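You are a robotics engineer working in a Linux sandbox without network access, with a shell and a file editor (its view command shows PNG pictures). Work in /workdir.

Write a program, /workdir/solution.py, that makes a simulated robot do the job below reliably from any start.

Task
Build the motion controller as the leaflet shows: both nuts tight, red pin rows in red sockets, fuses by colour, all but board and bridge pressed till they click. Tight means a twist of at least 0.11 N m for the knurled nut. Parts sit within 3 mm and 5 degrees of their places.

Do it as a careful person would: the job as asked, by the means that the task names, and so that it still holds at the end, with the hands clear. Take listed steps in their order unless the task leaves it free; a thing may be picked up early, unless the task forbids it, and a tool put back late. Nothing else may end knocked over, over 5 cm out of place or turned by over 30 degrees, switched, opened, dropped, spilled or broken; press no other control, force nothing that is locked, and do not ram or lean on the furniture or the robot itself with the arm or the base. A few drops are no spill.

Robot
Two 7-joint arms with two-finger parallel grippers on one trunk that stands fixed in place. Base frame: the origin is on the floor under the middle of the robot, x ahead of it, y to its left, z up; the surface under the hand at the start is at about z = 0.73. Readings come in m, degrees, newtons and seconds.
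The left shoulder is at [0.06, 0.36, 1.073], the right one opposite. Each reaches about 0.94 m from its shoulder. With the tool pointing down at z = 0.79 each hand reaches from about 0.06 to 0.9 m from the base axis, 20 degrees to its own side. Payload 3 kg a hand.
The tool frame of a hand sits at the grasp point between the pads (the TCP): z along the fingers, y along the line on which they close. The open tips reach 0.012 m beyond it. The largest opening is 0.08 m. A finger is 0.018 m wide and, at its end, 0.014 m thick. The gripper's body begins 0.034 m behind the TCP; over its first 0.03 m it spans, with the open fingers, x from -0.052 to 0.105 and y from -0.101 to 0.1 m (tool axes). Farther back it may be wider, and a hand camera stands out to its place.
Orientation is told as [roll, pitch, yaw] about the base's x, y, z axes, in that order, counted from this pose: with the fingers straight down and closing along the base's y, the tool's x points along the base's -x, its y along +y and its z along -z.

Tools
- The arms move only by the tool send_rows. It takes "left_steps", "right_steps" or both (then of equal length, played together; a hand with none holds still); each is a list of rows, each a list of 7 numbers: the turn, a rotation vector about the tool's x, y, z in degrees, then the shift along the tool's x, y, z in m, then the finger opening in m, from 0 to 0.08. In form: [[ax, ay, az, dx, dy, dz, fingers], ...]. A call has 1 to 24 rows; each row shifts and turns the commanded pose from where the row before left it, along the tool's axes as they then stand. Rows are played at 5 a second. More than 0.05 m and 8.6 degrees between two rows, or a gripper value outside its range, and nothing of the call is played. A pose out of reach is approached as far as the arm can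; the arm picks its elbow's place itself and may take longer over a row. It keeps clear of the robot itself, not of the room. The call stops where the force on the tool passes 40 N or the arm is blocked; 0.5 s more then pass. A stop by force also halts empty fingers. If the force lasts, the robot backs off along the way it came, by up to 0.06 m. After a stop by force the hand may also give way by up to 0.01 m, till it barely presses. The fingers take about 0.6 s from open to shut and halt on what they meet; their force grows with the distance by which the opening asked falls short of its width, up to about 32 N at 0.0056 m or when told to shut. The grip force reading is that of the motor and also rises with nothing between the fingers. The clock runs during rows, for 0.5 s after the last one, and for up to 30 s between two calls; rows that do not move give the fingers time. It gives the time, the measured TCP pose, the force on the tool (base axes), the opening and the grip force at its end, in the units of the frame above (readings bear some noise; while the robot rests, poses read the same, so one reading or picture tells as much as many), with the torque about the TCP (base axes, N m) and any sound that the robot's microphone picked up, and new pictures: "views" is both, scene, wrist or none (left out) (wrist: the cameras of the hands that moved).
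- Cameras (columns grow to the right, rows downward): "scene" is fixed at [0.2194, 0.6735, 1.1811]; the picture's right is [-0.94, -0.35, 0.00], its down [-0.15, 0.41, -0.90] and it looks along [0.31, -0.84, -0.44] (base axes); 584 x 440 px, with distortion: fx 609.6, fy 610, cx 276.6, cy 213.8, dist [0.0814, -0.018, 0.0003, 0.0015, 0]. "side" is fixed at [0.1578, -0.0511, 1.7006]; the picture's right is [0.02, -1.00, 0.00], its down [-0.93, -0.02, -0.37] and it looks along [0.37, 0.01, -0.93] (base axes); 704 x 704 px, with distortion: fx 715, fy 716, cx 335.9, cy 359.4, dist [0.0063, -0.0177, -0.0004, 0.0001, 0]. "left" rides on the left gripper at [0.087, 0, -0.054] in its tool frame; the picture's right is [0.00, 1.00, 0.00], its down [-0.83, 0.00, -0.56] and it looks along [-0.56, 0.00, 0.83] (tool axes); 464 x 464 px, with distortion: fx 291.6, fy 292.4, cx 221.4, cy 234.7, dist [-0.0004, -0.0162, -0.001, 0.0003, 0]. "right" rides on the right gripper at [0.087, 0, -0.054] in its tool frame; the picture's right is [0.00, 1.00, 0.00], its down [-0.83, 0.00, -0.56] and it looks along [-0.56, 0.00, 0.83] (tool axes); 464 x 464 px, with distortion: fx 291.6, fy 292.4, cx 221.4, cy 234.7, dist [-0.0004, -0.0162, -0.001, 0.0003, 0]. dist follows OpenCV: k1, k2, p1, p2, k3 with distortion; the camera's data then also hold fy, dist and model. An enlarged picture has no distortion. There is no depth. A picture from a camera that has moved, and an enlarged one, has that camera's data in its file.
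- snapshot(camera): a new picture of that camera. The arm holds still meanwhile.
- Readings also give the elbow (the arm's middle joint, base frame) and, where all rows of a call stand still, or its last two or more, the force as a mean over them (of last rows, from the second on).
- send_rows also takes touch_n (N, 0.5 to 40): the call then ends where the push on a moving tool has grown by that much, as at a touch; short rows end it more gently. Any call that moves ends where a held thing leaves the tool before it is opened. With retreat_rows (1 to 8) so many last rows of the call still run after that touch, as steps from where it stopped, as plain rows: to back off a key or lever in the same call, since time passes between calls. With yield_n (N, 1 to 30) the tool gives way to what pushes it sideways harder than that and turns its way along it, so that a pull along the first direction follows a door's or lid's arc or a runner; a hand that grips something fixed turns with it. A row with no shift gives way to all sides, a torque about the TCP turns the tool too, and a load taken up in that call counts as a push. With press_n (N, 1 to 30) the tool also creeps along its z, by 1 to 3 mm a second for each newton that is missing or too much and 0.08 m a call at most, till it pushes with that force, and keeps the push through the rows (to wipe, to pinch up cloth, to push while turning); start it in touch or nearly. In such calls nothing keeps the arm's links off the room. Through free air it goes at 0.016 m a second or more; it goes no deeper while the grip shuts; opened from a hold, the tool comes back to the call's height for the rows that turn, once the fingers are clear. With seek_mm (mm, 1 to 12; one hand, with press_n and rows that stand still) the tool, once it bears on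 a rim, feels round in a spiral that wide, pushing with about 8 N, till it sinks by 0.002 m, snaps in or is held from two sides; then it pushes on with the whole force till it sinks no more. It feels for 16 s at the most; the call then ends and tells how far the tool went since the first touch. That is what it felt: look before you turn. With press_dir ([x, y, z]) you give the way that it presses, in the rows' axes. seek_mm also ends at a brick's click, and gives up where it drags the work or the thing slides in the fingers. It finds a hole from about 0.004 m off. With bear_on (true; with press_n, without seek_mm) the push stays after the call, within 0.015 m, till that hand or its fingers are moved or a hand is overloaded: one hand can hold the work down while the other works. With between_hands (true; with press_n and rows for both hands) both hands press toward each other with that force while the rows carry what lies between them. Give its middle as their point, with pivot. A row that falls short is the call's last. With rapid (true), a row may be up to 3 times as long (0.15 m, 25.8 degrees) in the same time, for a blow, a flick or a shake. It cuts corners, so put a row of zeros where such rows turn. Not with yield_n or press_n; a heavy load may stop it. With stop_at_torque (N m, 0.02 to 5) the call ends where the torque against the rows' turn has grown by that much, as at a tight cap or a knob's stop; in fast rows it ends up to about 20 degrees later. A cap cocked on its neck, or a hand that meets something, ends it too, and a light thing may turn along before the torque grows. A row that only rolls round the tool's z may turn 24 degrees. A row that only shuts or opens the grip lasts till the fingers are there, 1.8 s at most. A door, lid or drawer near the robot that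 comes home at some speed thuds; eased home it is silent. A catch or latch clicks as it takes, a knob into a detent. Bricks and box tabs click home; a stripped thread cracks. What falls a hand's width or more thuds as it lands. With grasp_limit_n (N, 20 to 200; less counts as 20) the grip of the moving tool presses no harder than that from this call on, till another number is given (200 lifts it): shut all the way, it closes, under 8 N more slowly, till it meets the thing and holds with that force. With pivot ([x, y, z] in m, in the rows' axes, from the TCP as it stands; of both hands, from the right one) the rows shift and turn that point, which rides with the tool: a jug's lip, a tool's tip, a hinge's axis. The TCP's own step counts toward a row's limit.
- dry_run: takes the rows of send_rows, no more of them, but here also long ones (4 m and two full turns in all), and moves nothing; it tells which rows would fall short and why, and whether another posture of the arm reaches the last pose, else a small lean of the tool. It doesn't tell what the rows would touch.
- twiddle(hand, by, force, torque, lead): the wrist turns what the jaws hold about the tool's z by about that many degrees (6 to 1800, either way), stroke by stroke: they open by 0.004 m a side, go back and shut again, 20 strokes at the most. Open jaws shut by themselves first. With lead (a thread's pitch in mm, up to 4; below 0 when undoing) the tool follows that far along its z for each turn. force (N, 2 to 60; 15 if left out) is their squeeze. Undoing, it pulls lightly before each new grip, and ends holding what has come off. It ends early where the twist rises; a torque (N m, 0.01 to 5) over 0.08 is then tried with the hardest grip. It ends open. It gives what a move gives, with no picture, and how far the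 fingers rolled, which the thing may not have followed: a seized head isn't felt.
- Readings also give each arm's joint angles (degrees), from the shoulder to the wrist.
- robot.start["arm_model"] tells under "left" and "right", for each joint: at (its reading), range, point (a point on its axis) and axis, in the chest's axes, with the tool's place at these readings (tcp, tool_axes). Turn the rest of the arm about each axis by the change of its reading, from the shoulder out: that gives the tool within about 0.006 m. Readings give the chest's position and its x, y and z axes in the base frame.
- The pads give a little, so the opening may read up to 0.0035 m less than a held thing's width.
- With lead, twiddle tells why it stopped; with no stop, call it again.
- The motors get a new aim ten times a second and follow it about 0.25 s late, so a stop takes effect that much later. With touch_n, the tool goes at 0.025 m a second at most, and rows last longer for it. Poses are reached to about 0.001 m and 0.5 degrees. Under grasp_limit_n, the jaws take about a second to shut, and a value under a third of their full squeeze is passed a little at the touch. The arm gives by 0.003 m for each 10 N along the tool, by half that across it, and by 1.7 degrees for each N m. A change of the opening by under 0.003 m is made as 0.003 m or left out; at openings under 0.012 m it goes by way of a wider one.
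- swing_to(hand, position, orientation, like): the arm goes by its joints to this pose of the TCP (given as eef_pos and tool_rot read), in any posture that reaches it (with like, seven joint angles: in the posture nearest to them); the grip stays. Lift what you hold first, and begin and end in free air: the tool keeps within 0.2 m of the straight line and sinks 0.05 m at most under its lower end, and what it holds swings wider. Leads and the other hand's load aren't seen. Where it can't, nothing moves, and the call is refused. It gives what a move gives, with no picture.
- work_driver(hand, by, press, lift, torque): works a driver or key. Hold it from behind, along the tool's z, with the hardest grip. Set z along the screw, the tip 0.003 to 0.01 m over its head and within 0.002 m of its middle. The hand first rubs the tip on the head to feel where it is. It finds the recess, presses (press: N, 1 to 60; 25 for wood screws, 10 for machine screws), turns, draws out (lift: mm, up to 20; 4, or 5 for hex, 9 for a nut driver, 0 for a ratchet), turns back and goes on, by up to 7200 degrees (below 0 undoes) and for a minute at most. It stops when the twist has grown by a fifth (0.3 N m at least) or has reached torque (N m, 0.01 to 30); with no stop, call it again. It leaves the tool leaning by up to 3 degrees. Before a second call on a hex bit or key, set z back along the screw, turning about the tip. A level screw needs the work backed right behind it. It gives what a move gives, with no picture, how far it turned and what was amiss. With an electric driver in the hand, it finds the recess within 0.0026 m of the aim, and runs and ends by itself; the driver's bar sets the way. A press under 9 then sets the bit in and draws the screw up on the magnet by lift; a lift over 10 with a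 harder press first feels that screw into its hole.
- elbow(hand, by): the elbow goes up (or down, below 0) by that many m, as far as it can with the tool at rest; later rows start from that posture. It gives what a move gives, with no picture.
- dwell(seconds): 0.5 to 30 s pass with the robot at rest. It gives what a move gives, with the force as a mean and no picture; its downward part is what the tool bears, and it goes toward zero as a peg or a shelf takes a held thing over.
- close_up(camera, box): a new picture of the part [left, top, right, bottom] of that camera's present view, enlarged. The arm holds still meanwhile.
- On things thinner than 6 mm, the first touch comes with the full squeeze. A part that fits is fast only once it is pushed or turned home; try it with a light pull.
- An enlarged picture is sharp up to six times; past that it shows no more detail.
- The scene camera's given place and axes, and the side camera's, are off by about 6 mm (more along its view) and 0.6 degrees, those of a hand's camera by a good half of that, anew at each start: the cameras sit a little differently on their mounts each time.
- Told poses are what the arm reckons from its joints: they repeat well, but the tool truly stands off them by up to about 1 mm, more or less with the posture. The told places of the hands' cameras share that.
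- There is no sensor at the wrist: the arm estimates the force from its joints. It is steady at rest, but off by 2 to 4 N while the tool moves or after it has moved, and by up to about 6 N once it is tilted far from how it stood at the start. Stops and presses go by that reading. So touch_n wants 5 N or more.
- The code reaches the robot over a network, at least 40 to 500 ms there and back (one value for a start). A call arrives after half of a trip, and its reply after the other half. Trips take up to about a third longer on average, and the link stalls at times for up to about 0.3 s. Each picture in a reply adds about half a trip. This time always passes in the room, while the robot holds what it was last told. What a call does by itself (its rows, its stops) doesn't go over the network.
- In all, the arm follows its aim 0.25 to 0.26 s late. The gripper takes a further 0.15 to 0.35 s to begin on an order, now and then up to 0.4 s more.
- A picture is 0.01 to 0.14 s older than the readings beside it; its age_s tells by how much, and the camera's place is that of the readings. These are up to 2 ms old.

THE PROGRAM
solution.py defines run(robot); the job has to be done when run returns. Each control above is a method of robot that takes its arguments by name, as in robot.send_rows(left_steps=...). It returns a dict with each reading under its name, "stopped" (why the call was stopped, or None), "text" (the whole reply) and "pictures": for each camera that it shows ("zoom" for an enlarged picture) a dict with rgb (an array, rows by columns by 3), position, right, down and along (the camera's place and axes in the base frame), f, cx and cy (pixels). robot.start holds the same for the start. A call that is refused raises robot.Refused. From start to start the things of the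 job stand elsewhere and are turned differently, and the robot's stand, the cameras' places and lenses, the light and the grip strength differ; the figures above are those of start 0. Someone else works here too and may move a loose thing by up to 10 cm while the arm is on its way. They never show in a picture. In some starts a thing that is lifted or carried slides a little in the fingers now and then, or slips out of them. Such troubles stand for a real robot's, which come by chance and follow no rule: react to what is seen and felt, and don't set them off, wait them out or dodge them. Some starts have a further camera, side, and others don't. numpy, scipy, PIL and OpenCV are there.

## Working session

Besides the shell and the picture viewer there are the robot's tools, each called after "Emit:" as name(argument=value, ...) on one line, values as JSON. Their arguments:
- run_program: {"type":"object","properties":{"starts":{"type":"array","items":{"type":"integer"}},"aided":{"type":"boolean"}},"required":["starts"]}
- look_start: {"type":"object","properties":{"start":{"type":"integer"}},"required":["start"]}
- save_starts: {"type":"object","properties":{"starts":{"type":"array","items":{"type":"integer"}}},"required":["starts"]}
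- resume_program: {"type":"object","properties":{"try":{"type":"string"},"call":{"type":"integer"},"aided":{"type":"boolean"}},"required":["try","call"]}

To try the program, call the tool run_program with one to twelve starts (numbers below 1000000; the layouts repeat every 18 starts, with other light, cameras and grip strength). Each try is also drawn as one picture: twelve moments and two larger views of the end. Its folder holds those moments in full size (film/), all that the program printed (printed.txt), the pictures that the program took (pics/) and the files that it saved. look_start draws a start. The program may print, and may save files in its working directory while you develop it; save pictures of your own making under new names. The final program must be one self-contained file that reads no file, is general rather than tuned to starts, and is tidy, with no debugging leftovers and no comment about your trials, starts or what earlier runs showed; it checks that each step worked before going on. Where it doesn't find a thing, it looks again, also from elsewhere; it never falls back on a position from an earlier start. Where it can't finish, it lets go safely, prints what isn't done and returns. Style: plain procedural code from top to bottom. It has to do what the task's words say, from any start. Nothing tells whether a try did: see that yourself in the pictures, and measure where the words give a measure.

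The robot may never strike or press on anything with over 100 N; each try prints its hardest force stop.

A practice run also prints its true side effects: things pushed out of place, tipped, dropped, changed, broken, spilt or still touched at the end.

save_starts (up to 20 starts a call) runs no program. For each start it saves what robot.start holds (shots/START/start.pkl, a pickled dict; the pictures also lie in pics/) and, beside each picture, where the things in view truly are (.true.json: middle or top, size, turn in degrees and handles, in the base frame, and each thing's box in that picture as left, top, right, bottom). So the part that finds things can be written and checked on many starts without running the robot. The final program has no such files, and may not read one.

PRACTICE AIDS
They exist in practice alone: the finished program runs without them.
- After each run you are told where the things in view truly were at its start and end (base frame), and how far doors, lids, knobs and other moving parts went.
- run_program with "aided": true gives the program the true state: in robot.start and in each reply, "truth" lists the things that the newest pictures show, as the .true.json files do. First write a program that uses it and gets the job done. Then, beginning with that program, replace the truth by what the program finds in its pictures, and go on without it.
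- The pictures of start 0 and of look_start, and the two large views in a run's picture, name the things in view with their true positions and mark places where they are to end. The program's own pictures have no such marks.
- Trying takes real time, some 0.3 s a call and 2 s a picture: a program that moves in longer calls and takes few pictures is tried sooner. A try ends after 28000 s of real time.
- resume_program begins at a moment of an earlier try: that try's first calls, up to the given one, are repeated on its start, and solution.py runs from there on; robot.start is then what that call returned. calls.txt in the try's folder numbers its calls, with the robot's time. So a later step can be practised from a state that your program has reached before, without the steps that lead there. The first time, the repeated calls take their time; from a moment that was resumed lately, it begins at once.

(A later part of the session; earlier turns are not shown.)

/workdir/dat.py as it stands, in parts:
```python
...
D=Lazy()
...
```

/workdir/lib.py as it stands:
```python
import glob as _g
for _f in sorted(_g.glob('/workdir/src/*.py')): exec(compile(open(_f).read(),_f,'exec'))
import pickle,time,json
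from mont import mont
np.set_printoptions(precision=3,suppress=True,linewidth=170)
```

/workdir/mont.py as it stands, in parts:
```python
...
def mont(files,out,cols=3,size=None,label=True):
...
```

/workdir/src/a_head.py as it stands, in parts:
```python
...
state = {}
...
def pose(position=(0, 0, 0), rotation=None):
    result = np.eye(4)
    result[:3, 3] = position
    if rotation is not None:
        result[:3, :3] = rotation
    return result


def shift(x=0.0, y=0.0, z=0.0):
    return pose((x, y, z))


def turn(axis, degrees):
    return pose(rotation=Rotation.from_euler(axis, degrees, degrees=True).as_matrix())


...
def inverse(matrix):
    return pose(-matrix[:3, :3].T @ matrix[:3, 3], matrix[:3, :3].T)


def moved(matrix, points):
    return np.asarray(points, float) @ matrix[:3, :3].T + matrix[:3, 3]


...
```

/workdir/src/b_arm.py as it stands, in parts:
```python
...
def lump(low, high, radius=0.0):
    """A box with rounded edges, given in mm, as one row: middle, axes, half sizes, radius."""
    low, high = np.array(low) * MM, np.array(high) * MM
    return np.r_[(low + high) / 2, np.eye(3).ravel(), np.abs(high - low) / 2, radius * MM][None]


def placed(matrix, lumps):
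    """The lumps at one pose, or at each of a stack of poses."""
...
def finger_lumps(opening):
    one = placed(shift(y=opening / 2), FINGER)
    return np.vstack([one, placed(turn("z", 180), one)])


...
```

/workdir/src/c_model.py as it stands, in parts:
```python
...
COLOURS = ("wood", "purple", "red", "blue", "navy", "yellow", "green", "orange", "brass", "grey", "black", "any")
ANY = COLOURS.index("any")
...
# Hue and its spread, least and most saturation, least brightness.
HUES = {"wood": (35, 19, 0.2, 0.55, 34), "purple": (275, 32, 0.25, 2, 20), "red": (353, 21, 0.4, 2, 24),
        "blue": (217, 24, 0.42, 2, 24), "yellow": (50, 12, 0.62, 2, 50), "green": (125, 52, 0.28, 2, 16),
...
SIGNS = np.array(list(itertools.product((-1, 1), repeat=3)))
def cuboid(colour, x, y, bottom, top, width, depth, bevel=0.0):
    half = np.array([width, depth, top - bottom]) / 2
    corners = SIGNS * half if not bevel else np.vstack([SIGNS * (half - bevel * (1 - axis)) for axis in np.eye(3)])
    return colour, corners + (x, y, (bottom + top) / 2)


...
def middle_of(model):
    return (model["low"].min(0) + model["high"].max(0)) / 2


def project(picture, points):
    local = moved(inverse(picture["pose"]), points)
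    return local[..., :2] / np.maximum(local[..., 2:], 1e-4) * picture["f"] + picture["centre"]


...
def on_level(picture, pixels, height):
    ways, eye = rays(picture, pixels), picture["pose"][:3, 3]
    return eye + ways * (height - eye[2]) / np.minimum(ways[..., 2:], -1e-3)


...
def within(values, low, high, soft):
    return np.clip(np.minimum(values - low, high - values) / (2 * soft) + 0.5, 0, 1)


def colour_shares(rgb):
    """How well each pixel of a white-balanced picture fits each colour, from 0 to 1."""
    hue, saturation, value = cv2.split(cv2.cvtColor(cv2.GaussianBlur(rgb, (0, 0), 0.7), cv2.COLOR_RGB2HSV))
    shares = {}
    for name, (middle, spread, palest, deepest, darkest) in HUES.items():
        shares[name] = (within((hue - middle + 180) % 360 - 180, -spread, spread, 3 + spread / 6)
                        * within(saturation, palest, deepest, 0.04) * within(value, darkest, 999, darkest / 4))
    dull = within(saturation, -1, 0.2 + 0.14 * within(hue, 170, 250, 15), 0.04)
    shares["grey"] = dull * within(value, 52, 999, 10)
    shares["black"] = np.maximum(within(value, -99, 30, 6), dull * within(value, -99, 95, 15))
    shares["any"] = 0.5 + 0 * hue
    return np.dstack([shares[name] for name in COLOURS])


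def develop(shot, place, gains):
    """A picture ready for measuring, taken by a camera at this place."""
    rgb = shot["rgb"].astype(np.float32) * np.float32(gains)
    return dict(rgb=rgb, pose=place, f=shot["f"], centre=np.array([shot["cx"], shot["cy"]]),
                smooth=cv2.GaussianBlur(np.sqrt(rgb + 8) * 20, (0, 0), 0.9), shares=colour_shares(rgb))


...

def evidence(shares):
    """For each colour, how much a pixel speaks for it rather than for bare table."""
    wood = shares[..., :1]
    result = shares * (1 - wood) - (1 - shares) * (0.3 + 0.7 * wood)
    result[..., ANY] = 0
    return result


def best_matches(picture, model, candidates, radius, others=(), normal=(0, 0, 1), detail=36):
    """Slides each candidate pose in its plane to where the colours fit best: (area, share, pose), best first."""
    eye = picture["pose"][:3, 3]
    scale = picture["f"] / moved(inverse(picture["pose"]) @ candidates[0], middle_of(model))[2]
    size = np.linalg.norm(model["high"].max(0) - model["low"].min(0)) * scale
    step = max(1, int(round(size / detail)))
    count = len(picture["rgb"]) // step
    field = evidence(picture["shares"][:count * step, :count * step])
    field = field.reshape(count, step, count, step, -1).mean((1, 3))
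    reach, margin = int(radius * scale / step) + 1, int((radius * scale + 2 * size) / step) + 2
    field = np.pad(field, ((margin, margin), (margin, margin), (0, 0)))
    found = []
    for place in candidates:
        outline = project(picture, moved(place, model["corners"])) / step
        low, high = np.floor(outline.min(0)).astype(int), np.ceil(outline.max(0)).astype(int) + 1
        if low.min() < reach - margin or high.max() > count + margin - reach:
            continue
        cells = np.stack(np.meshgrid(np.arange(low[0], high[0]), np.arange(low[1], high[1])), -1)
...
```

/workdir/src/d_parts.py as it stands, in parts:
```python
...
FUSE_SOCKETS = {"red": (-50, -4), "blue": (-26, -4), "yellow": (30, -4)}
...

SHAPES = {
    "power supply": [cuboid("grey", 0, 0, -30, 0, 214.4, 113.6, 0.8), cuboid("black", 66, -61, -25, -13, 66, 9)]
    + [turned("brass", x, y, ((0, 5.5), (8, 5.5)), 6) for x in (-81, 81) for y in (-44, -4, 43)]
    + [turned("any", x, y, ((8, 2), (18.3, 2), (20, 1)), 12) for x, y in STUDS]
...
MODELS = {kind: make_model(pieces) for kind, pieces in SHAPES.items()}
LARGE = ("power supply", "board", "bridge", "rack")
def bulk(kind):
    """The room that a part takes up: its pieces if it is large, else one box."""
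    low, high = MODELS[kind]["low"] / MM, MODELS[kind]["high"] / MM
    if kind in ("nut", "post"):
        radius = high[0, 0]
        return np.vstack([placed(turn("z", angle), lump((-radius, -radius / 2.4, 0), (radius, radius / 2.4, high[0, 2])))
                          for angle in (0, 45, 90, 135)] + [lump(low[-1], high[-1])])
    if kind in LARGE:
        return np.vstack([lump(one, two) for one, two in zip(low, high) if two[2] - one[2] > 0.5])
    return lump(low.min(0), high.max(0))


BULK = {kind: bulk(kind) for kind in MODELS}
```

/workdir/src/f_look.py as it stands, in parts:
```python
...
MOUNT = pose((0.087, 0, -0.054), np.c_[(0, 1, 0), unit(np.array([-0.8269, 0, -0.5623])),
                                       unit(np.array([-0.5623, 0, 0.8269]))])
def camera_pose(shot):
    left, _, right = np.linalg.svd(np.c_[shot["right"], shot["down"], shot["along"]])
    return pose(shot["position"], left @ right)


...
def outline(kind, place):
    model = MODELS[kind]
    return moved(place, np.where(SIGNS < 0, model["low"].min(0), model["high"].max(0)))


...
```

```bash
cd /workdir && cat > sv.py <<'EOF'
from lib import *
from truth import things as true_things
def load(n,run=None):
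    f=sorted(glob.glob(f'/workdir/runs/*_start{n}/survey.pkl'))[-1]
    d=pickle.load(open(f,'rb')); out=[]
    for z in d['log']:
        z=dict(z,rgb=cv2.imdecode(z['rgb'],1)); h=z['hand']
        at=camera_pose(z)@inverse(MOUNT)
        p=develop(z,at@d['mount'][h],d['gains'][h]); p.update(hand=h,box=z['box'],at=at,reply=z['reply']); out.append(p)
    return out
def bgr(p): return np.clip(p['rgb'][...,::-1],0,255).astype(np.uint8)
import glob
EOF
cat mont.py; cat truth.py | head -30; python3 - <<'EOF'
import sys; sys.path.insert(0,'/workdir')
from sv import *
P=load(3); print([(p['hand'],p['box']) for p in P])
P=[p for p in P if p['box'][2]-p['box'][0] in (270,464)]
ims=[bgr(p) for p in P]
while len(ims)%5: ims.append(ims[0]*0)
cv2.imwrite('/workdir/v/a.jpg',cv2.resize(np.vstack([np.hstack(ims[i:i+5]) for i in range(0,len(ims),5)]),None,fx=.8,fy=.8,interpolation=cv2.INTER_AREA))
EOF
```

```text
import sys,cv2,numpy as np,os
def mont(files,out,cols=3,size=None,label=True):
    ims=[]
    for f in files:
        i=cv2.imread(f) if isinstance(f,str) else f.copy()
        if size: i=cv2.resize(i,(size,int(size*i.shape[0]/i.shape[1])),interpolation=cv2.INTER_CUBIC if size>i.shape[1] else cv2.INTER_AREA)
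        if label and isinstance(f,str): cv2.putText(i,os.path.basename(f)[:-4],(3,14),0,0.5,(0,255,255),1)
        ims.append(i)
    H=max(i.shape[0] for i in ims);W=max(i.shape[1] for i in ims)
    rows=(len(ims)+cols-1)//cols
    g=np.zeros((rows*H,cols*W,3),np.uint8)
    for k,i in enumerate(ims): g[k//cols*H:k//cols*H+i.shape[0],k%cols*W:k%cols*W+i.shape[1]]=i
    cv2.imwrite(out,g,[cv2.IMWRITE_JPEG_QUALITY,92])
if __name__=='__main__':
    mont(sys.argv[4:],sys.argv[1],int(sys.argv[2]),int(sys.argv[3]))
import json,glob
def things(s):
    out=[]
    for f in sorted(glob.glob(f'/workdir/shots/{s}/pics/*.true.json')):
        for t in json.load(open(f))['things']:
            if not any(o['name']==t['name'] and o['centre']==t['centre'] for o in out): out.append(t)
    return out
if __name__=='__main__':
    for s in range(18):
        T=things(s)
        print(s,' | '.join(f"{t['name'].split()[0][:5]} {t['centre'][0]:.2f},{t['centre'][1]:.2f} y{t['yaw']:.0f} t{t['tilt']}" for t in sorted(T,key=lambda t:t['name'])))
    print({(t['name'],tuple(t['size'])) for s in range(18) for t in things(s)})
[('right', [0, 0, 464, 464]), ('right', [24, 289, 144, 409]), ('right', [294, 288, 414, 408]), ('right', [0, 0, 270, 270]), ('right', [194, 0, 464, 270]), ('right', [0, 0, 464, 464]), ('right', [0, 0, 270, 270]), ('right', [194, 0, 464, 270]), ('right', [0, 0, 464, 464]), ('right', [0, 0, 270, 270]), ('right', [194, 0, 464, 270]), ('right', [0, 0, 270, 270]), ('right', [194, 0, 464, 270]), ('left', [0, 0, 464, 464]), ('left', [12, 283, 139, 410]), ('left', [301, 283, 428, 410]), ('left', [0, 0, 270, 270]), ('left', [194, 0, 464, 270]), ('left', [0, 0, 464, 464]), ('left', [0, 0, 270, 270]), ('left', [194, 0, 464, 270])]
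```

View /workdir/v/a.jpg

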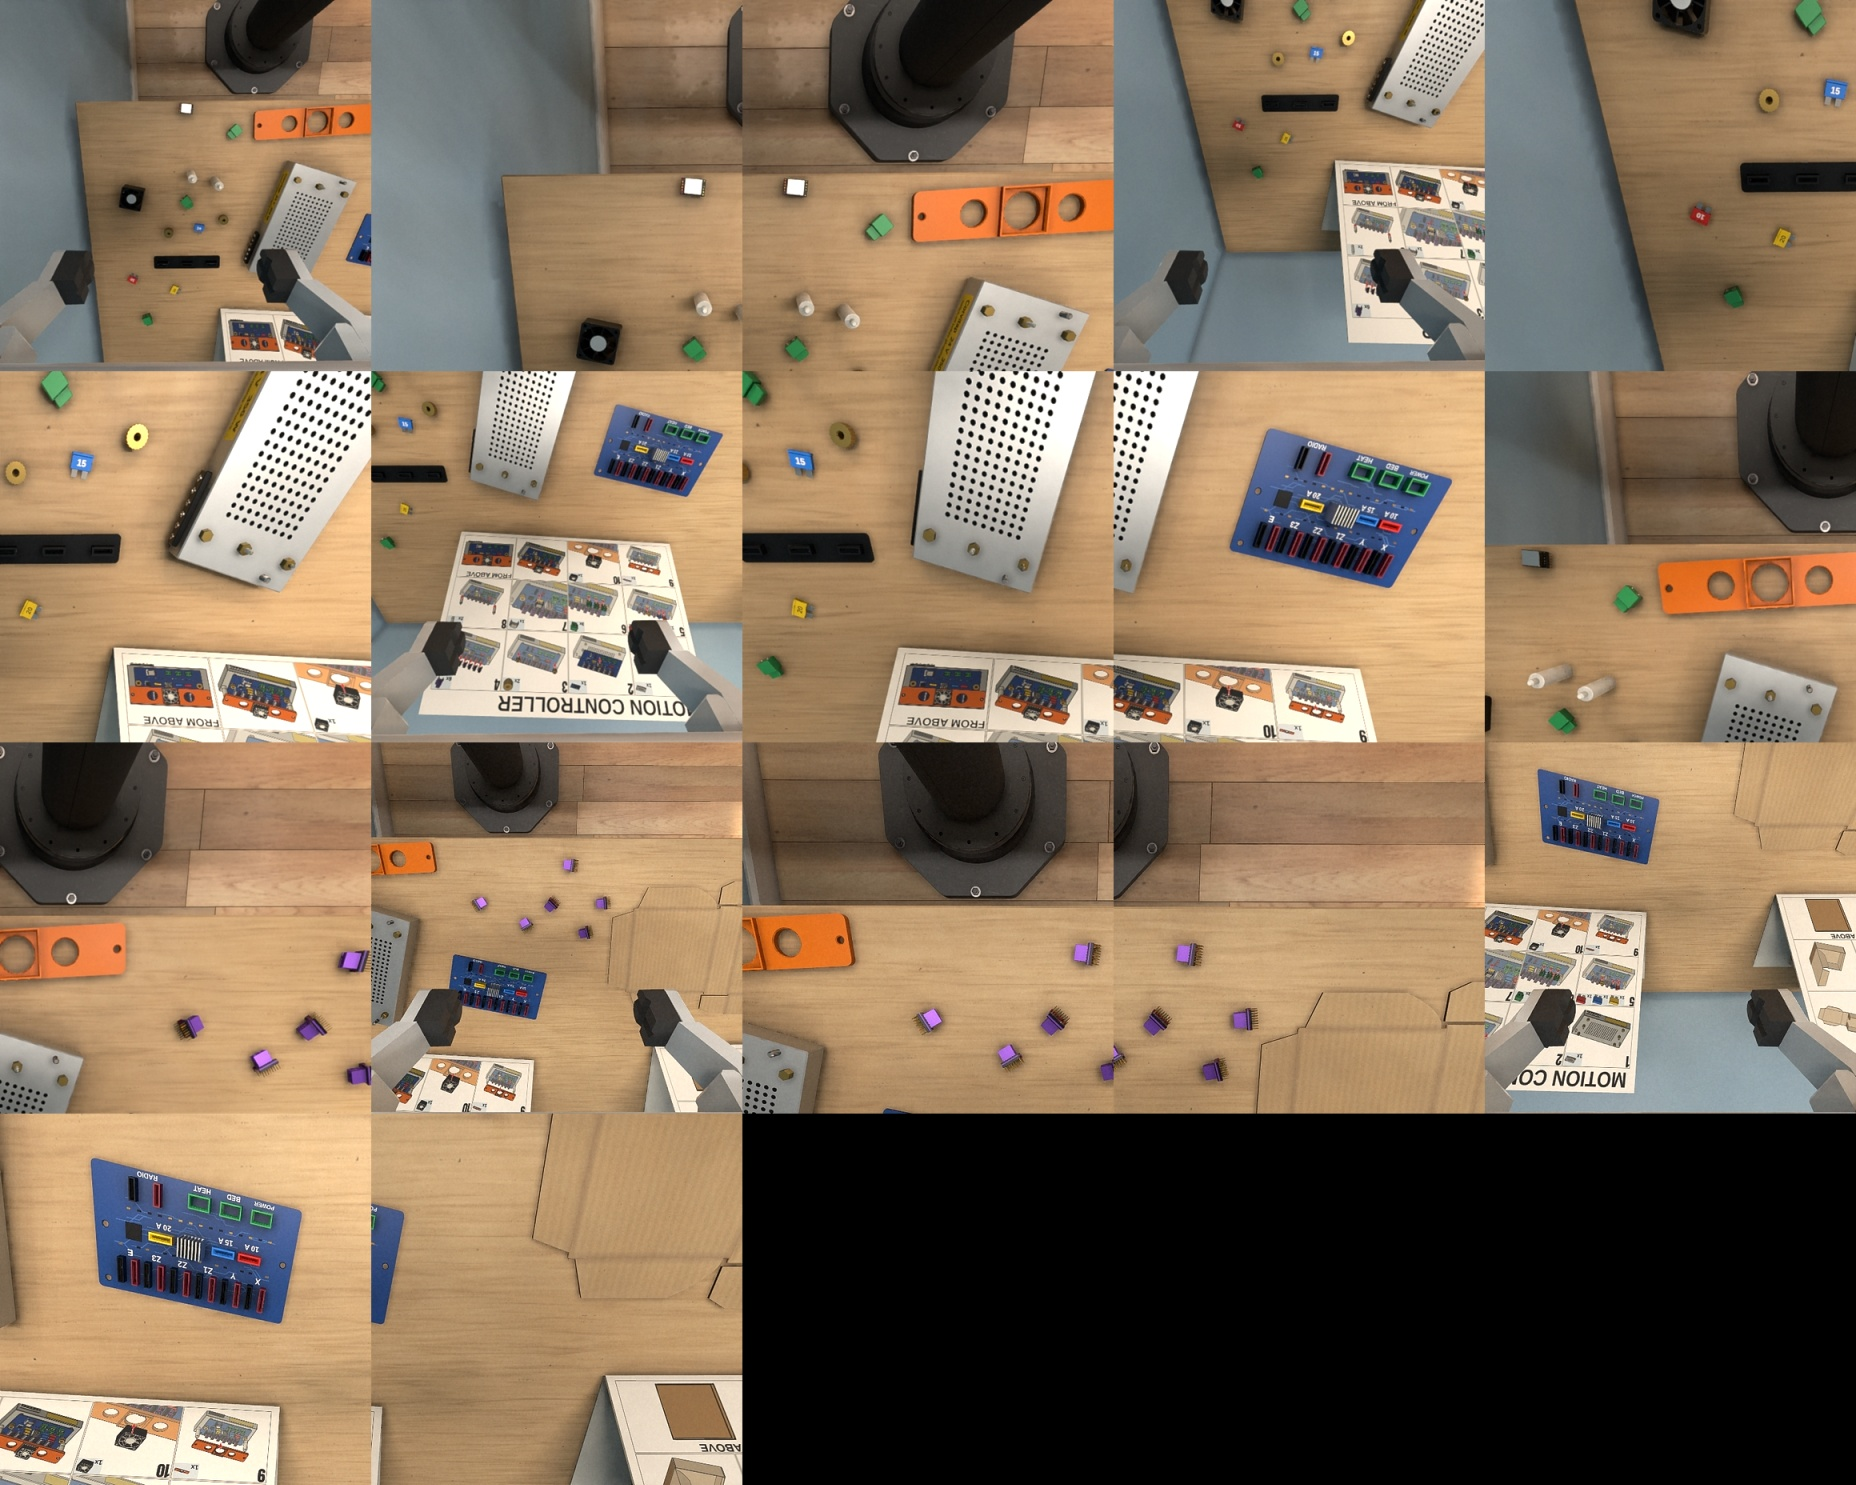

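```bash
cd /workdir && python3 - <<'EOF'
s=open('src/c_model.py').read()
s=s.replace('''                smooth=cv2.GaussianBlur(np.sqrt(rgb + 8) * 20, (0, 0), 0.9), shares=colour_shares(rgb))''','''                smooth=cv2.GaussianBlur(np.sqrt(rgb + 8) * 20, (0, 0), 0.9), shares=colour_shares(rgb),
                open=np.ones(rgb.shape[:2], np.uint8))''')
s=s.replace('''def evidence(shares):
    """For each colour, how much a pixel speaks for it rather than for bare table."""
    wood = shares[..., :1]
    result = shares * (1 - wood) - (1 - shares) * (0.3 + 0.7 * wood)
    result[..., ANY] = 0
    return result
''','''def evidence(picture):
    """For each colour, how much a pixel speaks for it rather than for bare table."""
    if "evidence" not in picture:
        shares, wood = picture["shares"], picture["shares"][..., :1]
        picture["evidence"] = shares * (1 - wood) - (1 - shares) * (0.3 + 0.7 * wood)
    return picture["evidence"] * picture["open"][..., None]
''')
s=s.replace('''    field = evidence(picture["shares"][:count * step, :count * step])
    field = field.reshape(count, step, count, step, -1).mean((1, 3))
''','''    field = evidence(picture)[:count * step, :count * step].transpose(2, 0, 1)
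    field = np.dstack([cv2.resize(plane, (count, count), interpolation=cv2.INTER_AREA) for plane in field])
''')
open('src/c_model.py','w').write(s)
s=open('src/d_parts.py').read()
s=s.replace('''SHAPES = {
''','''SHAPES = {
    "leaflet": [("grey", moved(turn("y", 25.9), cuboid("grey", 1.5, 0, 0, 309, 3, 420)[1]))],
''')
s=s.replace('''    if kind in LARGE:
''','''    if kind == "leaflet":
        return placed(turn("y", 25.9), lump((0, -210, 0), (120, 210, 309), 4))
    if kind in LARGE:
''')
s+='''# How many there are of each kind and the colour by which it is found, in the order of the search.
KINDS = {"leaflet": (2, "grey"), "board": (1, "navy"), "power supply": (1, "grey"), "bridge": (1, "orange"),
         "rack": (1, "black"), "fan": (1, "black"), "driver": (6, "purple"), "block": (3, "green"),
         "red fuse": (1, "red"), "blue fuse": (1, "blue"), "yellow fuse": (1, "yellow"), "nut": (2, "brass"),
         "radio": (1, "grey"), "post": (2, "grey")}
FUSES = [colour + " fuse" for colour in FUSE_SOCKETS]
# The turn about its z after which a part is the same again, and how it lies when loose.
SYMMETRY = {"nut": 15, "post": 15, "fan": 90, "bridge": 180, "rack": 180, **dict.fromkeys(FUSES, 180)}
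LYING = {"driver": turn("y", 103) @ turn("z", 180), "block": turn("x", 90), **dict.fromkeys(FUSES, turn("x", 88))}


'''
s=s.replace("BULK = {kind: bulk(kind) for kind in MODELS}\n\n\n","BULK = {kind: bulk(kind) for kind in MODELS}\n")
open('src/d_parts.py','w').write(s)
EOF
cat > src/g_survey.py <<'EOF'
# ---------------------------------------------------------------------------------------------
# Finding the things on the table
# ---------------------------------------------------------------------------------------------

def resting(kind, point, lying):
    """The pose of a part that is turned like this and rests on the table with its middle over the point."""
    model = MODELS[kind]
    middle = moved(lying, middle_of(model))
    lowest = moved(lying, model["corners"])[:, 2].min()
    return shift(point[0] - middle[0], point[1] - middle[1], state["table"] - lowest) @ lying


def rest_poses(kind, point):
    if kind == "leaflet":
        yaws = range(-40, 41, 4)
    else:
        yaws = range(0, 360 if kind in LYING else SYMMETRY.get(kind, 360), 5 if kind in LARGE else 15)
    return [resting(kind, point, turn("z", yaw) @ LYING.get(kind, np.eye(4))) for yaw in yaws]


def centre_of(thing):
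    return moved(thing["pose"], middle_of(MODELS[thing["kind"]]))


def size_of(kind):
    return np.linalg.norm(MODELS[kind]["high"].max(0) - MODELS[kind]["low"].min(0))


def corners_of(lumps):
    return (lumps[:, None, :3] + (SIGNS * (lumps[:, None, 12:15] + lumps[:, None, 15:]))
            @ lumps[:, 3:12].reshape(-1, 3, 3).transpose(0, 2, 1)).reshape(-1, 3)


def cover(picture, points, margin):
    """Takes what the points enclose, with a margin, out of the search in this picture."""
    depth = moved(inverse(picture["pose"]), points)[:, 2]
    if depth.min() > 0.01:
        hull = cv2.convexHull(np.int32(np.clip(project(picture, points), -9999, 9999)))
        cv2.fillConvexPoly(picture["open"], hull, 0)
        cv2.polylines(picture["open"], [hull], True, 0, 1 + int(2 * margin * picture["f"] / depth.mean()))


def values_at(picture, plane, points):
    """The plane's values where the picture shows the points, and 0 elsewhere."""
    pixels = np.float32(project(picture, points)).reshape(1, -1, 2)
    return cv2.remap(np.float32(plane), pixels, None, cv2.INTER_NEAREST).reshape(points.shape[:-1])


def shown_share(picture, kind, place):
    return values_at(picture, picture["open"], outline(kind, place)).mean()


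def find_wall(pictures):
    """The wall beside the table's right edge, as a lump."""
    xs, ys = np.arange(0.46, 0.86, 0.02), np.arange(-0.9, -0.3, 0.002)
    points = np.stack(np.meshgrid(xs, ys, [state["table"]], indexing="ij"), -1)[:, :, 0]
    votes = sum(values_at(picture, (2 * picture["shares"][..., 0] - 1) * picture["open"], points)
                for picture in pictures)
    edge = ys[np.cumsum(np.sign(votes), axis=1).argmin(1)]
    first, second = np.triu_indices(len(xs), 5)
    slope = np.median((edge[first] - edge[second]) / (xs[first] - xs[second]))
    foot = shift(0, np.median(edge - slope * xs)) @ turn("z", np.degrees(np.arctan(slope)))
    return placed(foot, lump((-500, -300, 0), (1500, -20, 2000)))


def patches(kind, pictures):
    """The middles of the patches that have the colour and about the size of this kind of thing."""
    found, size = [], size_of(kind)
    level = state["table"] + min(0.04, 0.7 * np.ptp(moved(LYING.get(kind, np.eye(4)), MODELS[kind]["corners"])[:, 2]))
    for picture in pictures:
        mask = np.uint8(evidence(picture)[..., COLOURS.index(KINDS[kind][1])] > 0.1)
        mask = cv2.morphologyEx(mask, cv2.MORPH_CLOSE, np.ones((5, 5), np.uint8))
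        _, _, boxes, middles = cv2.connectedComponentsWithStats(mask)
        for box, middle in zip(boxes[1:], middles[1:]):
            point = on_level(picture, middle, level)
            scale = moved(inverse(picture["pose"]), point)[2] / picture["f"]
            share = np.sqrt(box[4]) * scale / size
            if share > 0.1 and (size > 0.2 or box[2:4].max() * scale < 2.5 * size):
                found.append((share, point, picture))
    found.sort(key=lambda patch: -patch[0])
    return [(point, picture) for index, (_, point, picture) in enumerate(found)
            if all(np.linalg.norm(point - earlier) > size / 4 for _, earlier, _ in found[:index])][:30]


def judge(kind, place, pictures):
    """How well all the pictures that look there bear out a part at this pose."""
    size = size_of(kind)
    scores = [(shown_share(picture, kind, place), picture) for picture in pictures]
    scores = [(shown ** 2 * picture["f"], best_matches(picture, MODELS[kind], [place], 0.004 + size / 30))
              for shown, picture in scores if shown > (0.2 if size > 0.1 else 0.7)]
    scores = np.array([(weight, matches[0][1]) for weight, matches in scores if matches] + [(60, 0)])
    return np.average(scores[:, 1], weights=scores[:, 0])


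def search(kind, pictures):
    """Where the pictures may show a thing of this kind: (score, pose), best first."""
    found, size = [], size_of(kind)
    for point, picture in patches(kind, pictures)[:4 if size > 0.2 else 30]:
        poses = rest_poses(kind, point)
        views = sorted(pictures, key=lambda view: -shown_share(view, kind, poses[0]) ** 3 * view["f"])
        for view in ([picture] if size > 0.4 else views[:1]):
            for _, _, place in best_matches(view, MODELS[kind], poses, size / 2)[:1]:
                found.append((judge(kind, place, pictures), place))
    return sorted(found, key=lambda match: -match[0])
EOF
cat > t4.py <<'EOF'
from sv import *
def prep(n):
    state.update(table=0.73); P=[p for p in load(n) if p['box'][2]-p['box'][0] in (270,464)]
    for p in P:
        for f in np.split(placed(p['at'],finger_lumps(0.08)),2): cover(p,corners_of(f),0.002)
        if p['box'][3]==464: p['open'][445:]=0
    return P
if __name__=='__main__':
  for n in map(int,sys.argv[1:]):
    P=prep(n); t=time.time(); w=find_wall(P); print(n,'wall',w[0,:3],w[0,3:6])
    for p in P:
        g=on_level(p,np.stack(np.meshgrid(np.arange(464),np.arange(464)),-1),0.73)
        p['open'][(((g-w[0,:3])@w[0,3:12].reshape(3,3))[...,1]<w[0,13]+0.02)|(g[...,0]<0.2)|(g[...,0]>1.0)]=0
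    T=true_things(n)
    for kind,(count,col) in KINDS.items():
        t=time.time(); F=search(kind,P); out=[]
        for sc,pl in F:
            c=moved(pl,middle_of(MODELS[kind]))
            if any(np.linalg.norm(c-o[1])<size_of(kind)*.6 for o in out): continue
            out.append((sc,c,pl))
        print(f'  {kind} {time.time()-t:.1f}s',' '.join(f"{sc:.2f}({c[0]:.3f},{c[1]:.3f})" for sc,c,pl in out[:count+2]))
        for sc,c,pl in out[:count]:
            for p in P: cover(p,moved(pl,MODELS[kind]['corners']),0.003 if kind!='leaflet' else 0.012)
    ims=[bgr(p)//(2-p['open'][...,None]) for p in P if p['box'][3]==464]
    mont(ims,f'v/s{n}.jpg',3,464)
EOF
sed -i 's/^import glob$/import glob,sys/' sv.py; python3 t4.py 0 3
```

```text
0 wall [ 0.509 -0.744  1.   ] [ 0.848 -0.53   0.   ]
  leaflet 0.6s 0.08(0.792,-0.192) 0.00(0.224,-0.573)
  board 1.1s 0.59(0.607,0.090)
  power supply 1.8s 0.34(0.504,-0.126) 0.27(0.831,0.505) 0.00(0.159,-0.283)
  bridge 0.2s 0.50(0.385,-0.112)
  rack 0.7s 0.86(0.819,0.452) 0.59(0.670,-0.325) 0.45(0.229,-0.296)
  fan 0.8s 0.79(0.236,-0.071) 0.57(0.522,-0.430) 0.14(0.230,0.141)
  driver 0.8s 0.44(0.469,0.235) 0.30(0.380,0.202) 0.25(0.443,0.119) 0.23(0.423,0.057) 0.21(0.569,0.258) 0.19(0.387,0.154)
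  block 0.4s 0.88(0.490,-0.270) 0.86(0.673,-0.122) 0.82(0.613,-0.092)
  red fuse 0.2s 0.54(0.582,-0.390) -0.29(0.394,-0.344)
  blue fuse 0.2s 0.48(0.623,-0.212) 0.00(0.535,0.153)
  yellow fuse 0.4s 0.48(0.669,-0.326) -0.42(0.498,-0.292) -0.63(0.553,-0.301)
  nut 1.5s 0.40(0.496,-0.308) 0.14(0.555,-0.299) 0.00(0.670,-0.340) 0.00(0.366,-0.048)
  radio 1.6s 0.76(0.507,-0.536) 0.73(0.526,-0.430) 0.49(0.837,0.412)
  post 0.4s 0.93(0.448,-0.538) 0.93(0.828,0.405) 0.78(0.850,-0.011) 0.55(0.393,-0.348)
3 wall [ 0.5   -0.692  1.   ] [1. 0. 0.]
  leaflet 0.3s 0.10(0.850,-0.074) 0.04(0.943,0.572) 0.00(1.127,-0.460) -0.02(0.257,-0.399)
  board 0.7s 0.61(0.623,0.078)
  power supply 1.7s 0.36(0.572,-0.149) 0.17(0.247,-0.489) 0.04(0.890,0.520)
  bridge 0.2s 0.53(0.381,-0.119)
  rack 0.7s 0.64(0.268,-0.300) 0.64(0.648,-0.342) 0.60(0.267,-0.451)
  fan 0.7s 0.88(0.232,-0.267) 0.57(0.511,-0.443) 0.26(0.236,-0.093)
  driver 0.7s 0.40(0.488,0.140) 0.40(0.386,0.216) 0.37(0.501,0.247) 0.36(0.449,0.275) 0.34(0.450,0.059) 0.33(0.450,0.185)
  block 0.3s 0.89(0.524,-0.341) 0.89(0.396,-0.262) 0.86(0.785,-0.426)
  red fuse 0.1s 0.63(0.684,-0.452)
  blue fuse 0.3s 0.57(0.577,-0.319) 0.00(0.593,0.163) 0.00(0.586,0.141)
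  yellow fuse 0.3s 0.69(0.713,-0.366) -0.54(0.582,-0.380) -0.58(0.556,-0.277)
  nut 0.8s 0.45(0.581,-0.377) 0.30(0.555,-0.275) 0.00(0.369,-0.219) 0.00(0.792,0.569)
  radio 2.4s 0.74(0.512,-0.443) 0.58(0.869,0.432) 0.36(0.357,-0.344)
  post 0.7s 0.94(0.321,-0.078) 0.90(0.838,0.408) 0.75(0.336,-0.250) 0.74(0.245,0.176)
```

```bash
cd /workdir && cat > t5.py <<'EOF'
from t4 import *
PAL=np.array([(60,110,150),(200,0,160),(0,0,255),(255,120,0),(110,40,20),(0,255,255),(0,200,0),(0,130,255),(0,170,170),(220,220,220),(0,0,0)])
def classes(p):
    s=p['shares'][...,:11]; return np.where(s.max(2)[...,None]>.4,PAL[s.argmax(2)],(255,0,255)).astype(np.uint8)
if __name__=='__main__':
  ims=[]
  for n in range(4):
    P=[p for p in prep(n) if p['box'][3]==464]
    ims+=[bgr(P[0]),classes(P[0]),bgr(P[2]),classes(P[2])]
  mont(ims,'v/a.jpg',4,400)
EOF
python3 t5.py
```

```text
(no output)
```

View /workdir/v/a.jpg

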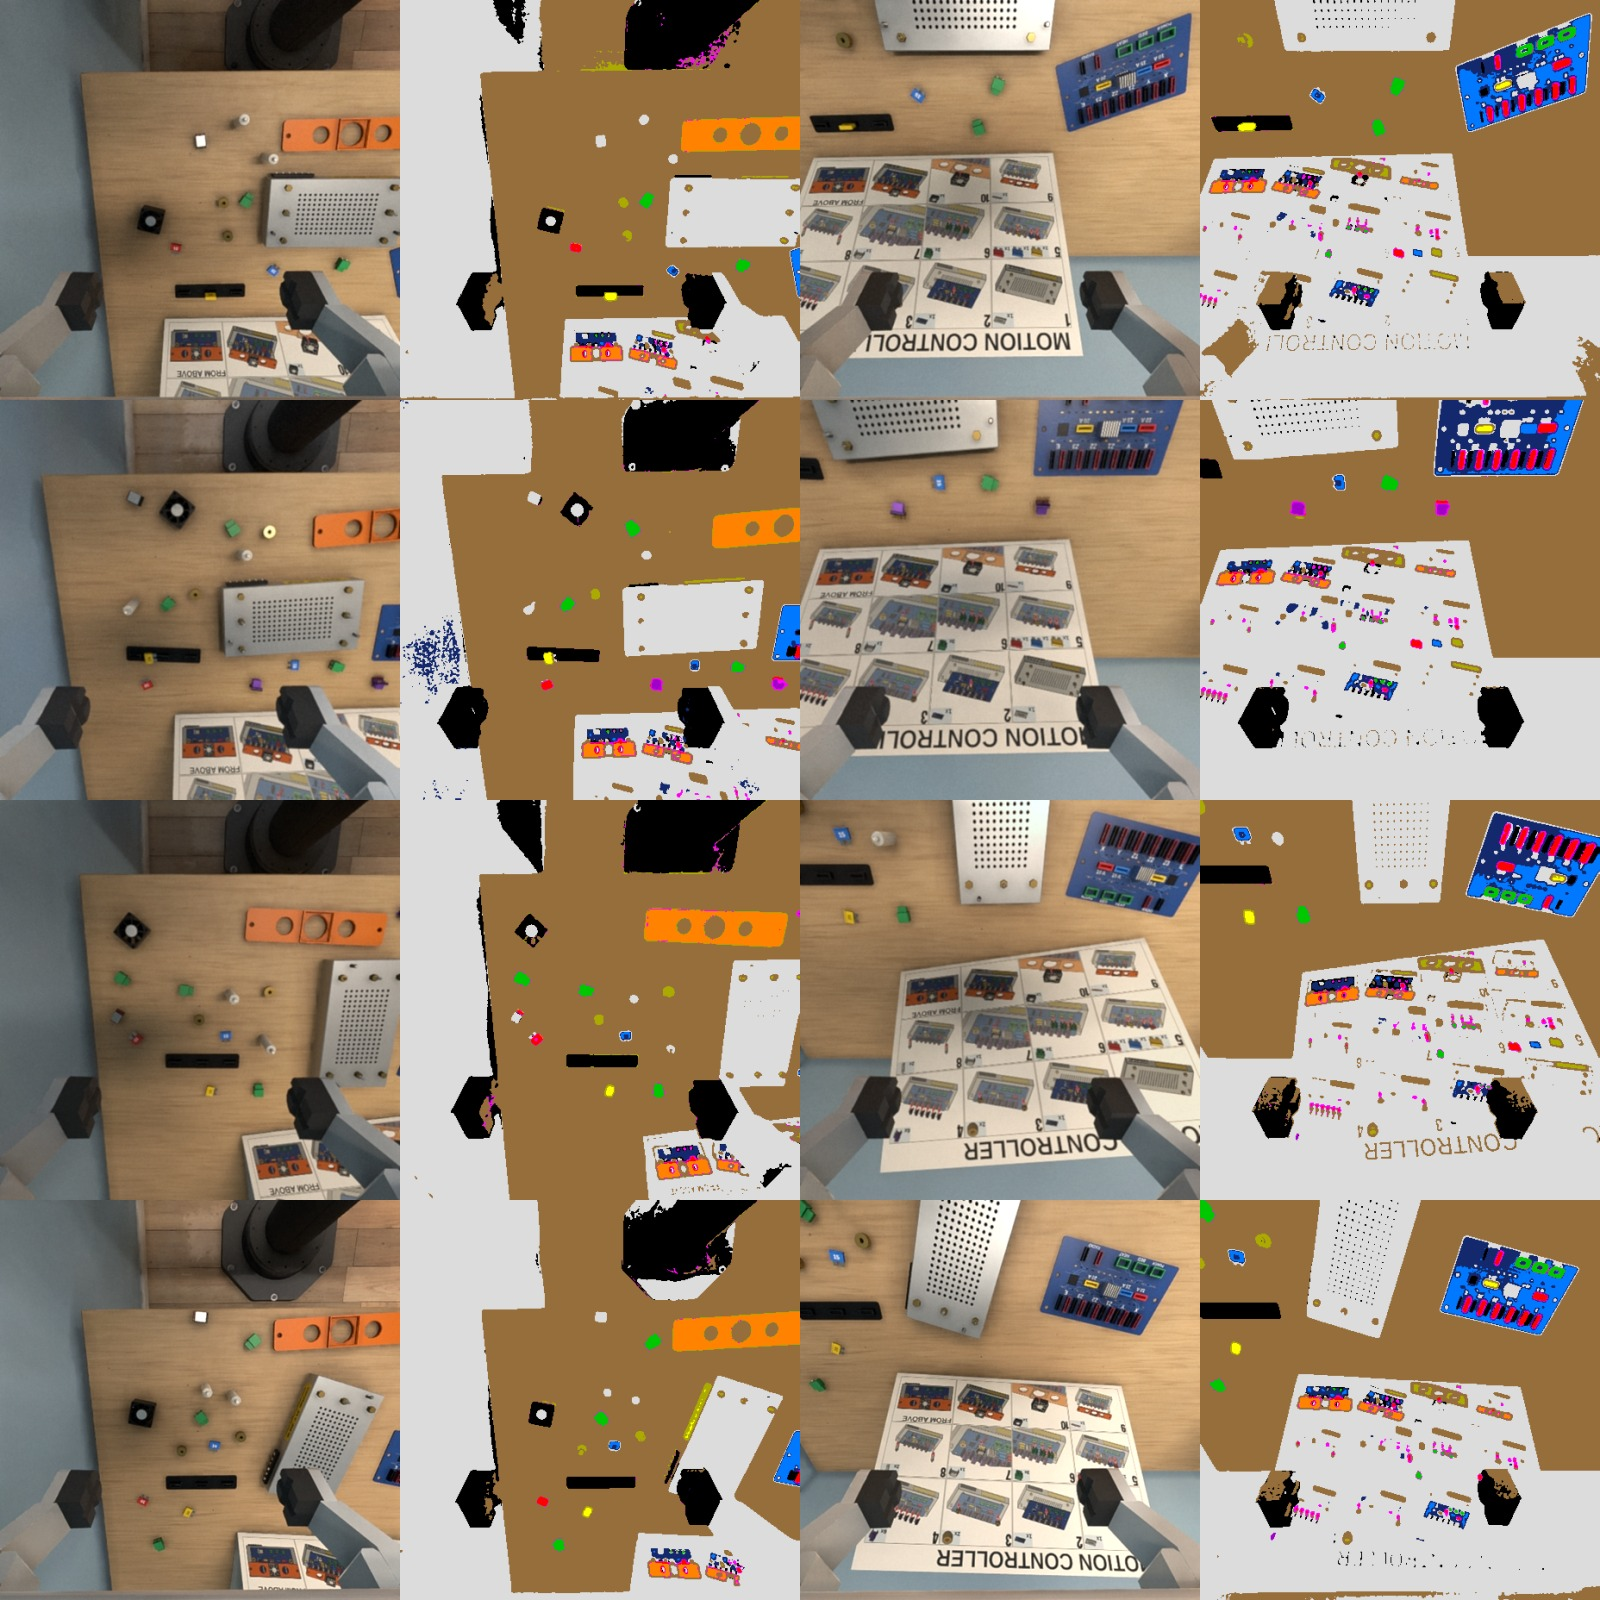

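```bash
cd /workdir && cat > t6.py <<'EOF'
from t4 import *
ims=[]
for n in range(4):
    P=prep(n); sat=[]
    for p in P:
        g=on_level(p,np.stack(np.meshgrid(np.arange(464),np.arange(464)),-1),0.73)
        m=(g[...,0]>.38)&(g[...,0]<.62)&(g[...,1]>-.5)&(g[...,1]<.3)&(p['open']>0)
        hsv=cv2.cvtColor(cv2.GaussianBlur(p['rgb'],(0,0),.7),cv2.COLOR_RGB2HSV)
        m=cv2.erode(np.uint8(m&(p['shares'][...,0]>.5)),np.ones((9,9)))>0
        if m.sum()>1000: sat.append(np.percentile(hsv[m][:,1],[.1,2,50,98,99.9]))
    print(n,np.min(sat,0),np.max(sat,0))
    for p in (P[2],P[6]):
        hsv=cv2.cvtColor(cv2.GaussianBlur(p['rgb'],(0,0),.7),cv2.COLOR_RGB2HSV)
        ims+=[bgr(p),cv2.applyColorMap(np.uint8(np.clip(hsv[...,1]/.7,0,1)*255),cv2.COLORMAP_JET)]
mont(ims,'v/a.jpg',4,400)
EOF
python3 t6.py
```

```text
0 [0.263 0.369 0.406 0.427 0.447] [0.383 0.396 0.43  0.457 0.526]
1 [0.259 0.338 0.407 0.426 0.449] [0.393 0.407 0.436 0.46  0.492]
2 [0.232 0.38  0.402 0.427 0.44 ] [0.395 0.405 0.436 0.46  0.52 ]
3 [0.235 0.378 0.401 0.424 0.438] [0.387 0.404 0.435 0.458 0.531]
```

View /workdir/v/a.jpg

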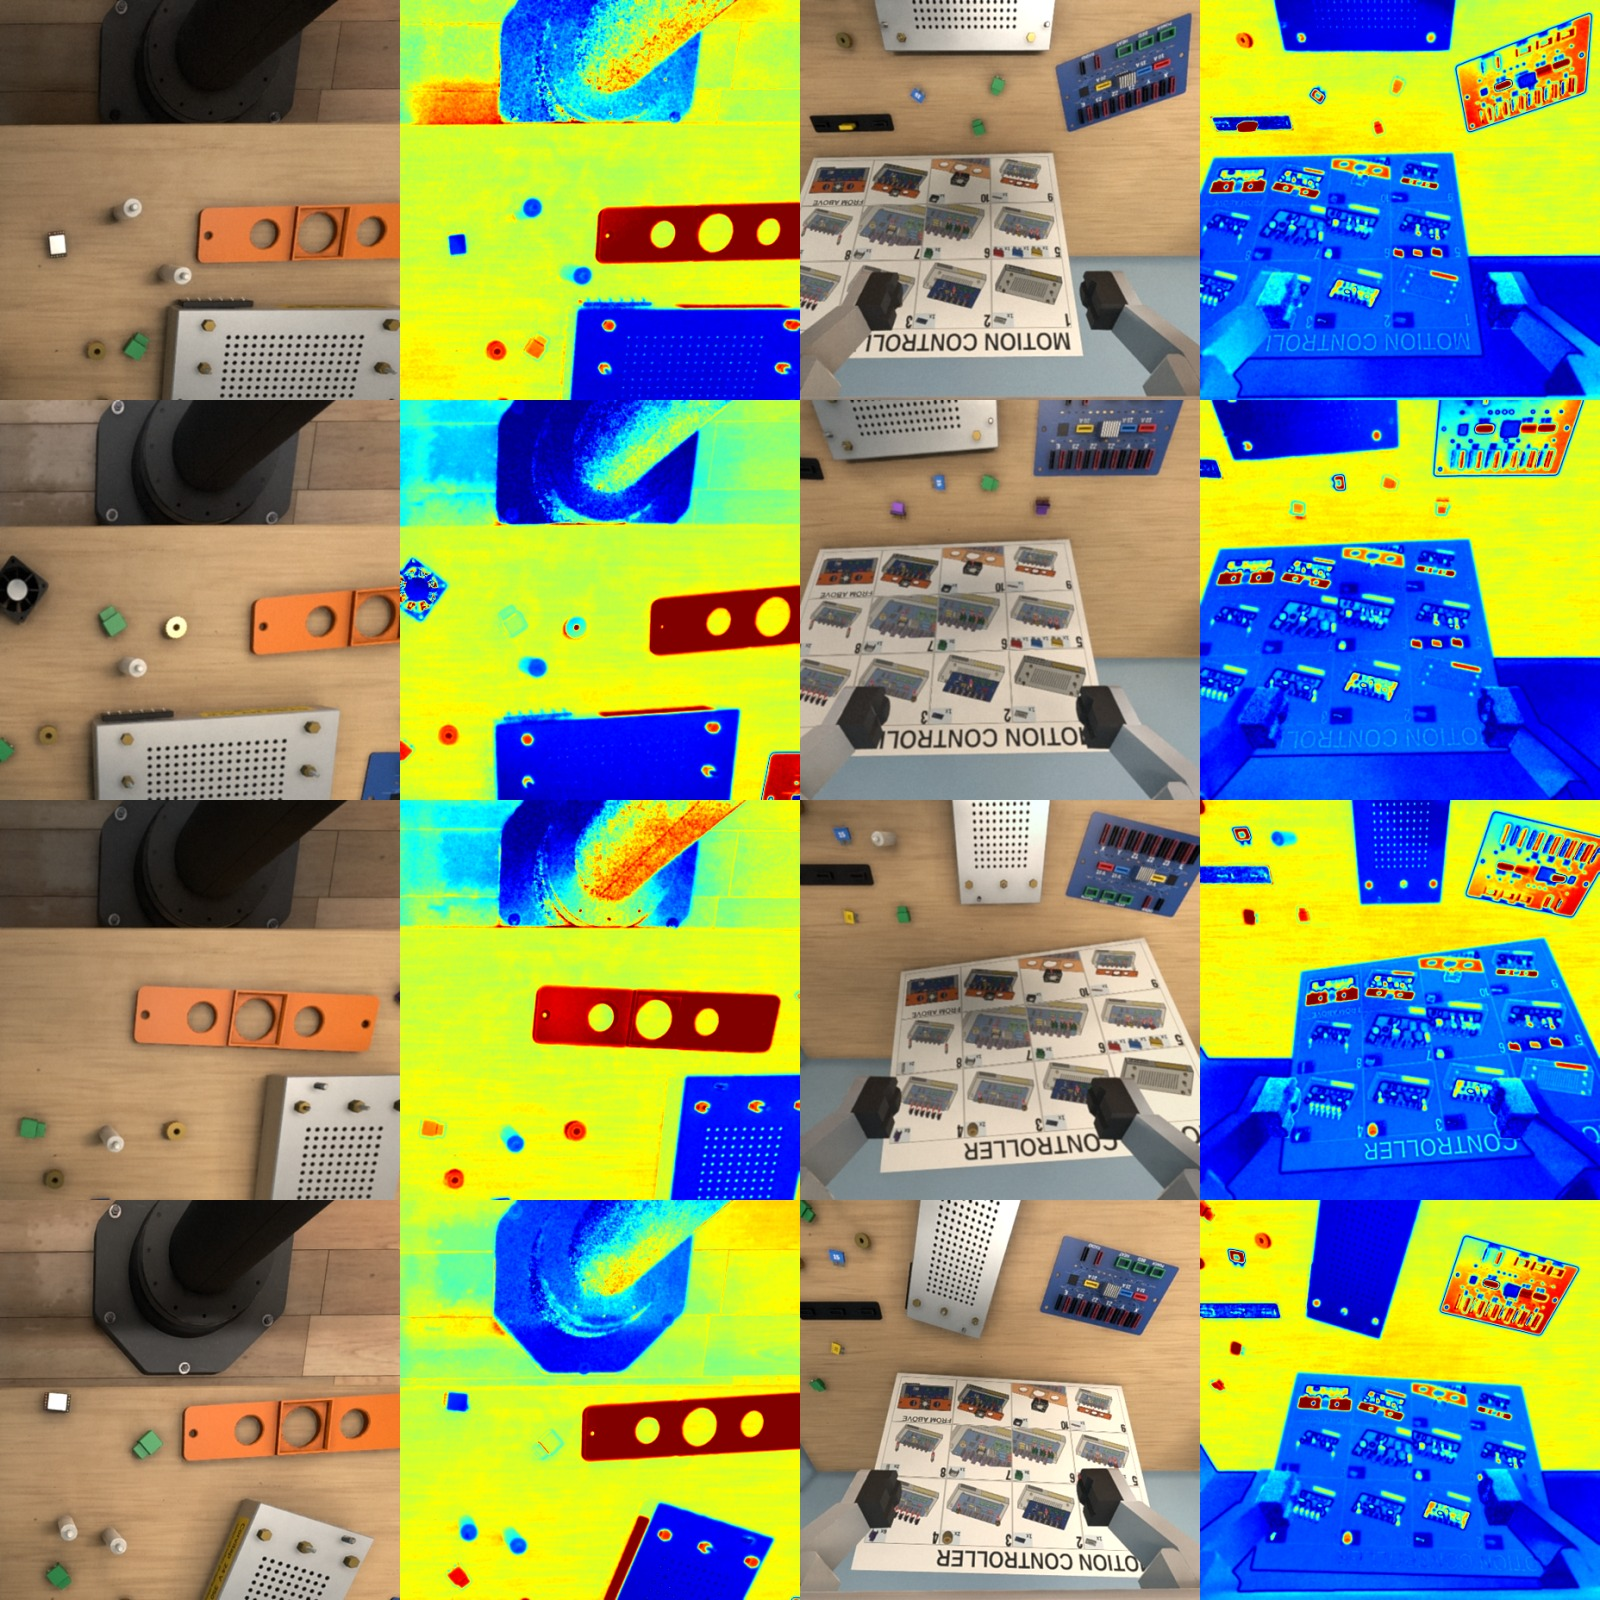

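```bash
cd /workdir && cat dat.py | head -20; python3 - <<'EOF'
s=open('src/c_model.py').read()
s=s.replace('"wood": (35, 19, 0.2, 0.55, 34)','"wood": (33, 14, 0.32, 0.53, 34)')
s=s.replace("dull = within(saturation, -1, 0.2 + 0.14 * within(hue, 170, 250, 15), 0.04)","dull = within(saturation, -1, 0.32, 0.04)")
open('src/c_model.py','w').write(s)
EOF
cat > t6.py <<'EOF'
from dat import *
from t5 import classes
ims=[]
for i in (6,29,36,45,48,51,54,60,63,65,66,68,69,70,71,73,75,77,78,81):
    ims+=[bgr(D[i]),classes(D[i])]
mont(ims,'v/a.jpg',8,220)
EOF
python3 t6.py
```

```text
from lib import *
HE={'left':np.r_[np.array([2.33,-0.01,-1.15])*MM,np.radians([0.109,0.13,-0.273])],'right':np.r_[np.array([0.10,0.09,-4.76])*MM,np.radians([-0.082,-0.089,0.274])]}
def camT(z):
    R=np.c_[z['right'],z['down'],z['along']]; u,_,v=np.linalg.svd(R)
    return pose(z['position'],u@v)
S0=pickle.load(open('/workdir/shots/0/start.pkl','rb'))
GAIN={h:wood_gains(S0['pictures'][h]['rgb']) for h in HANDS}
RAW=pickle.load(open('/workdir/data0.pkl','rb'))
class Lazy:
    def __getitem__(s,i):
        if isinstance(i,slice): return [s[k] for k in range(*i.indices(len(RAW)))]
        z=RAW[i]; return {**z,**develop(z,camT(z)@from_vector(HE[z['hand']]),GAIN[z['hand']])}
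D=Lazy()
def bgr(p): return np.ascontiguousarray(np.clip(p['rgb'],0,255).astype(np.uint8)[...,::-1])
PAL=np.array([(90,130,160),(220,60,160),(0,0,255),(255,100,0),(120,40,0),(0,255,255),(0,200,0),(0,128,255),(0,140,140),(230,230,230),(30,30,30),(255,0,255)],np.uint8)
def classes(p):
    s=p['shares'][...,:11]; k=s.argmax(2); k[s.max(2)<0.4]=11
    return PAL[k]
```

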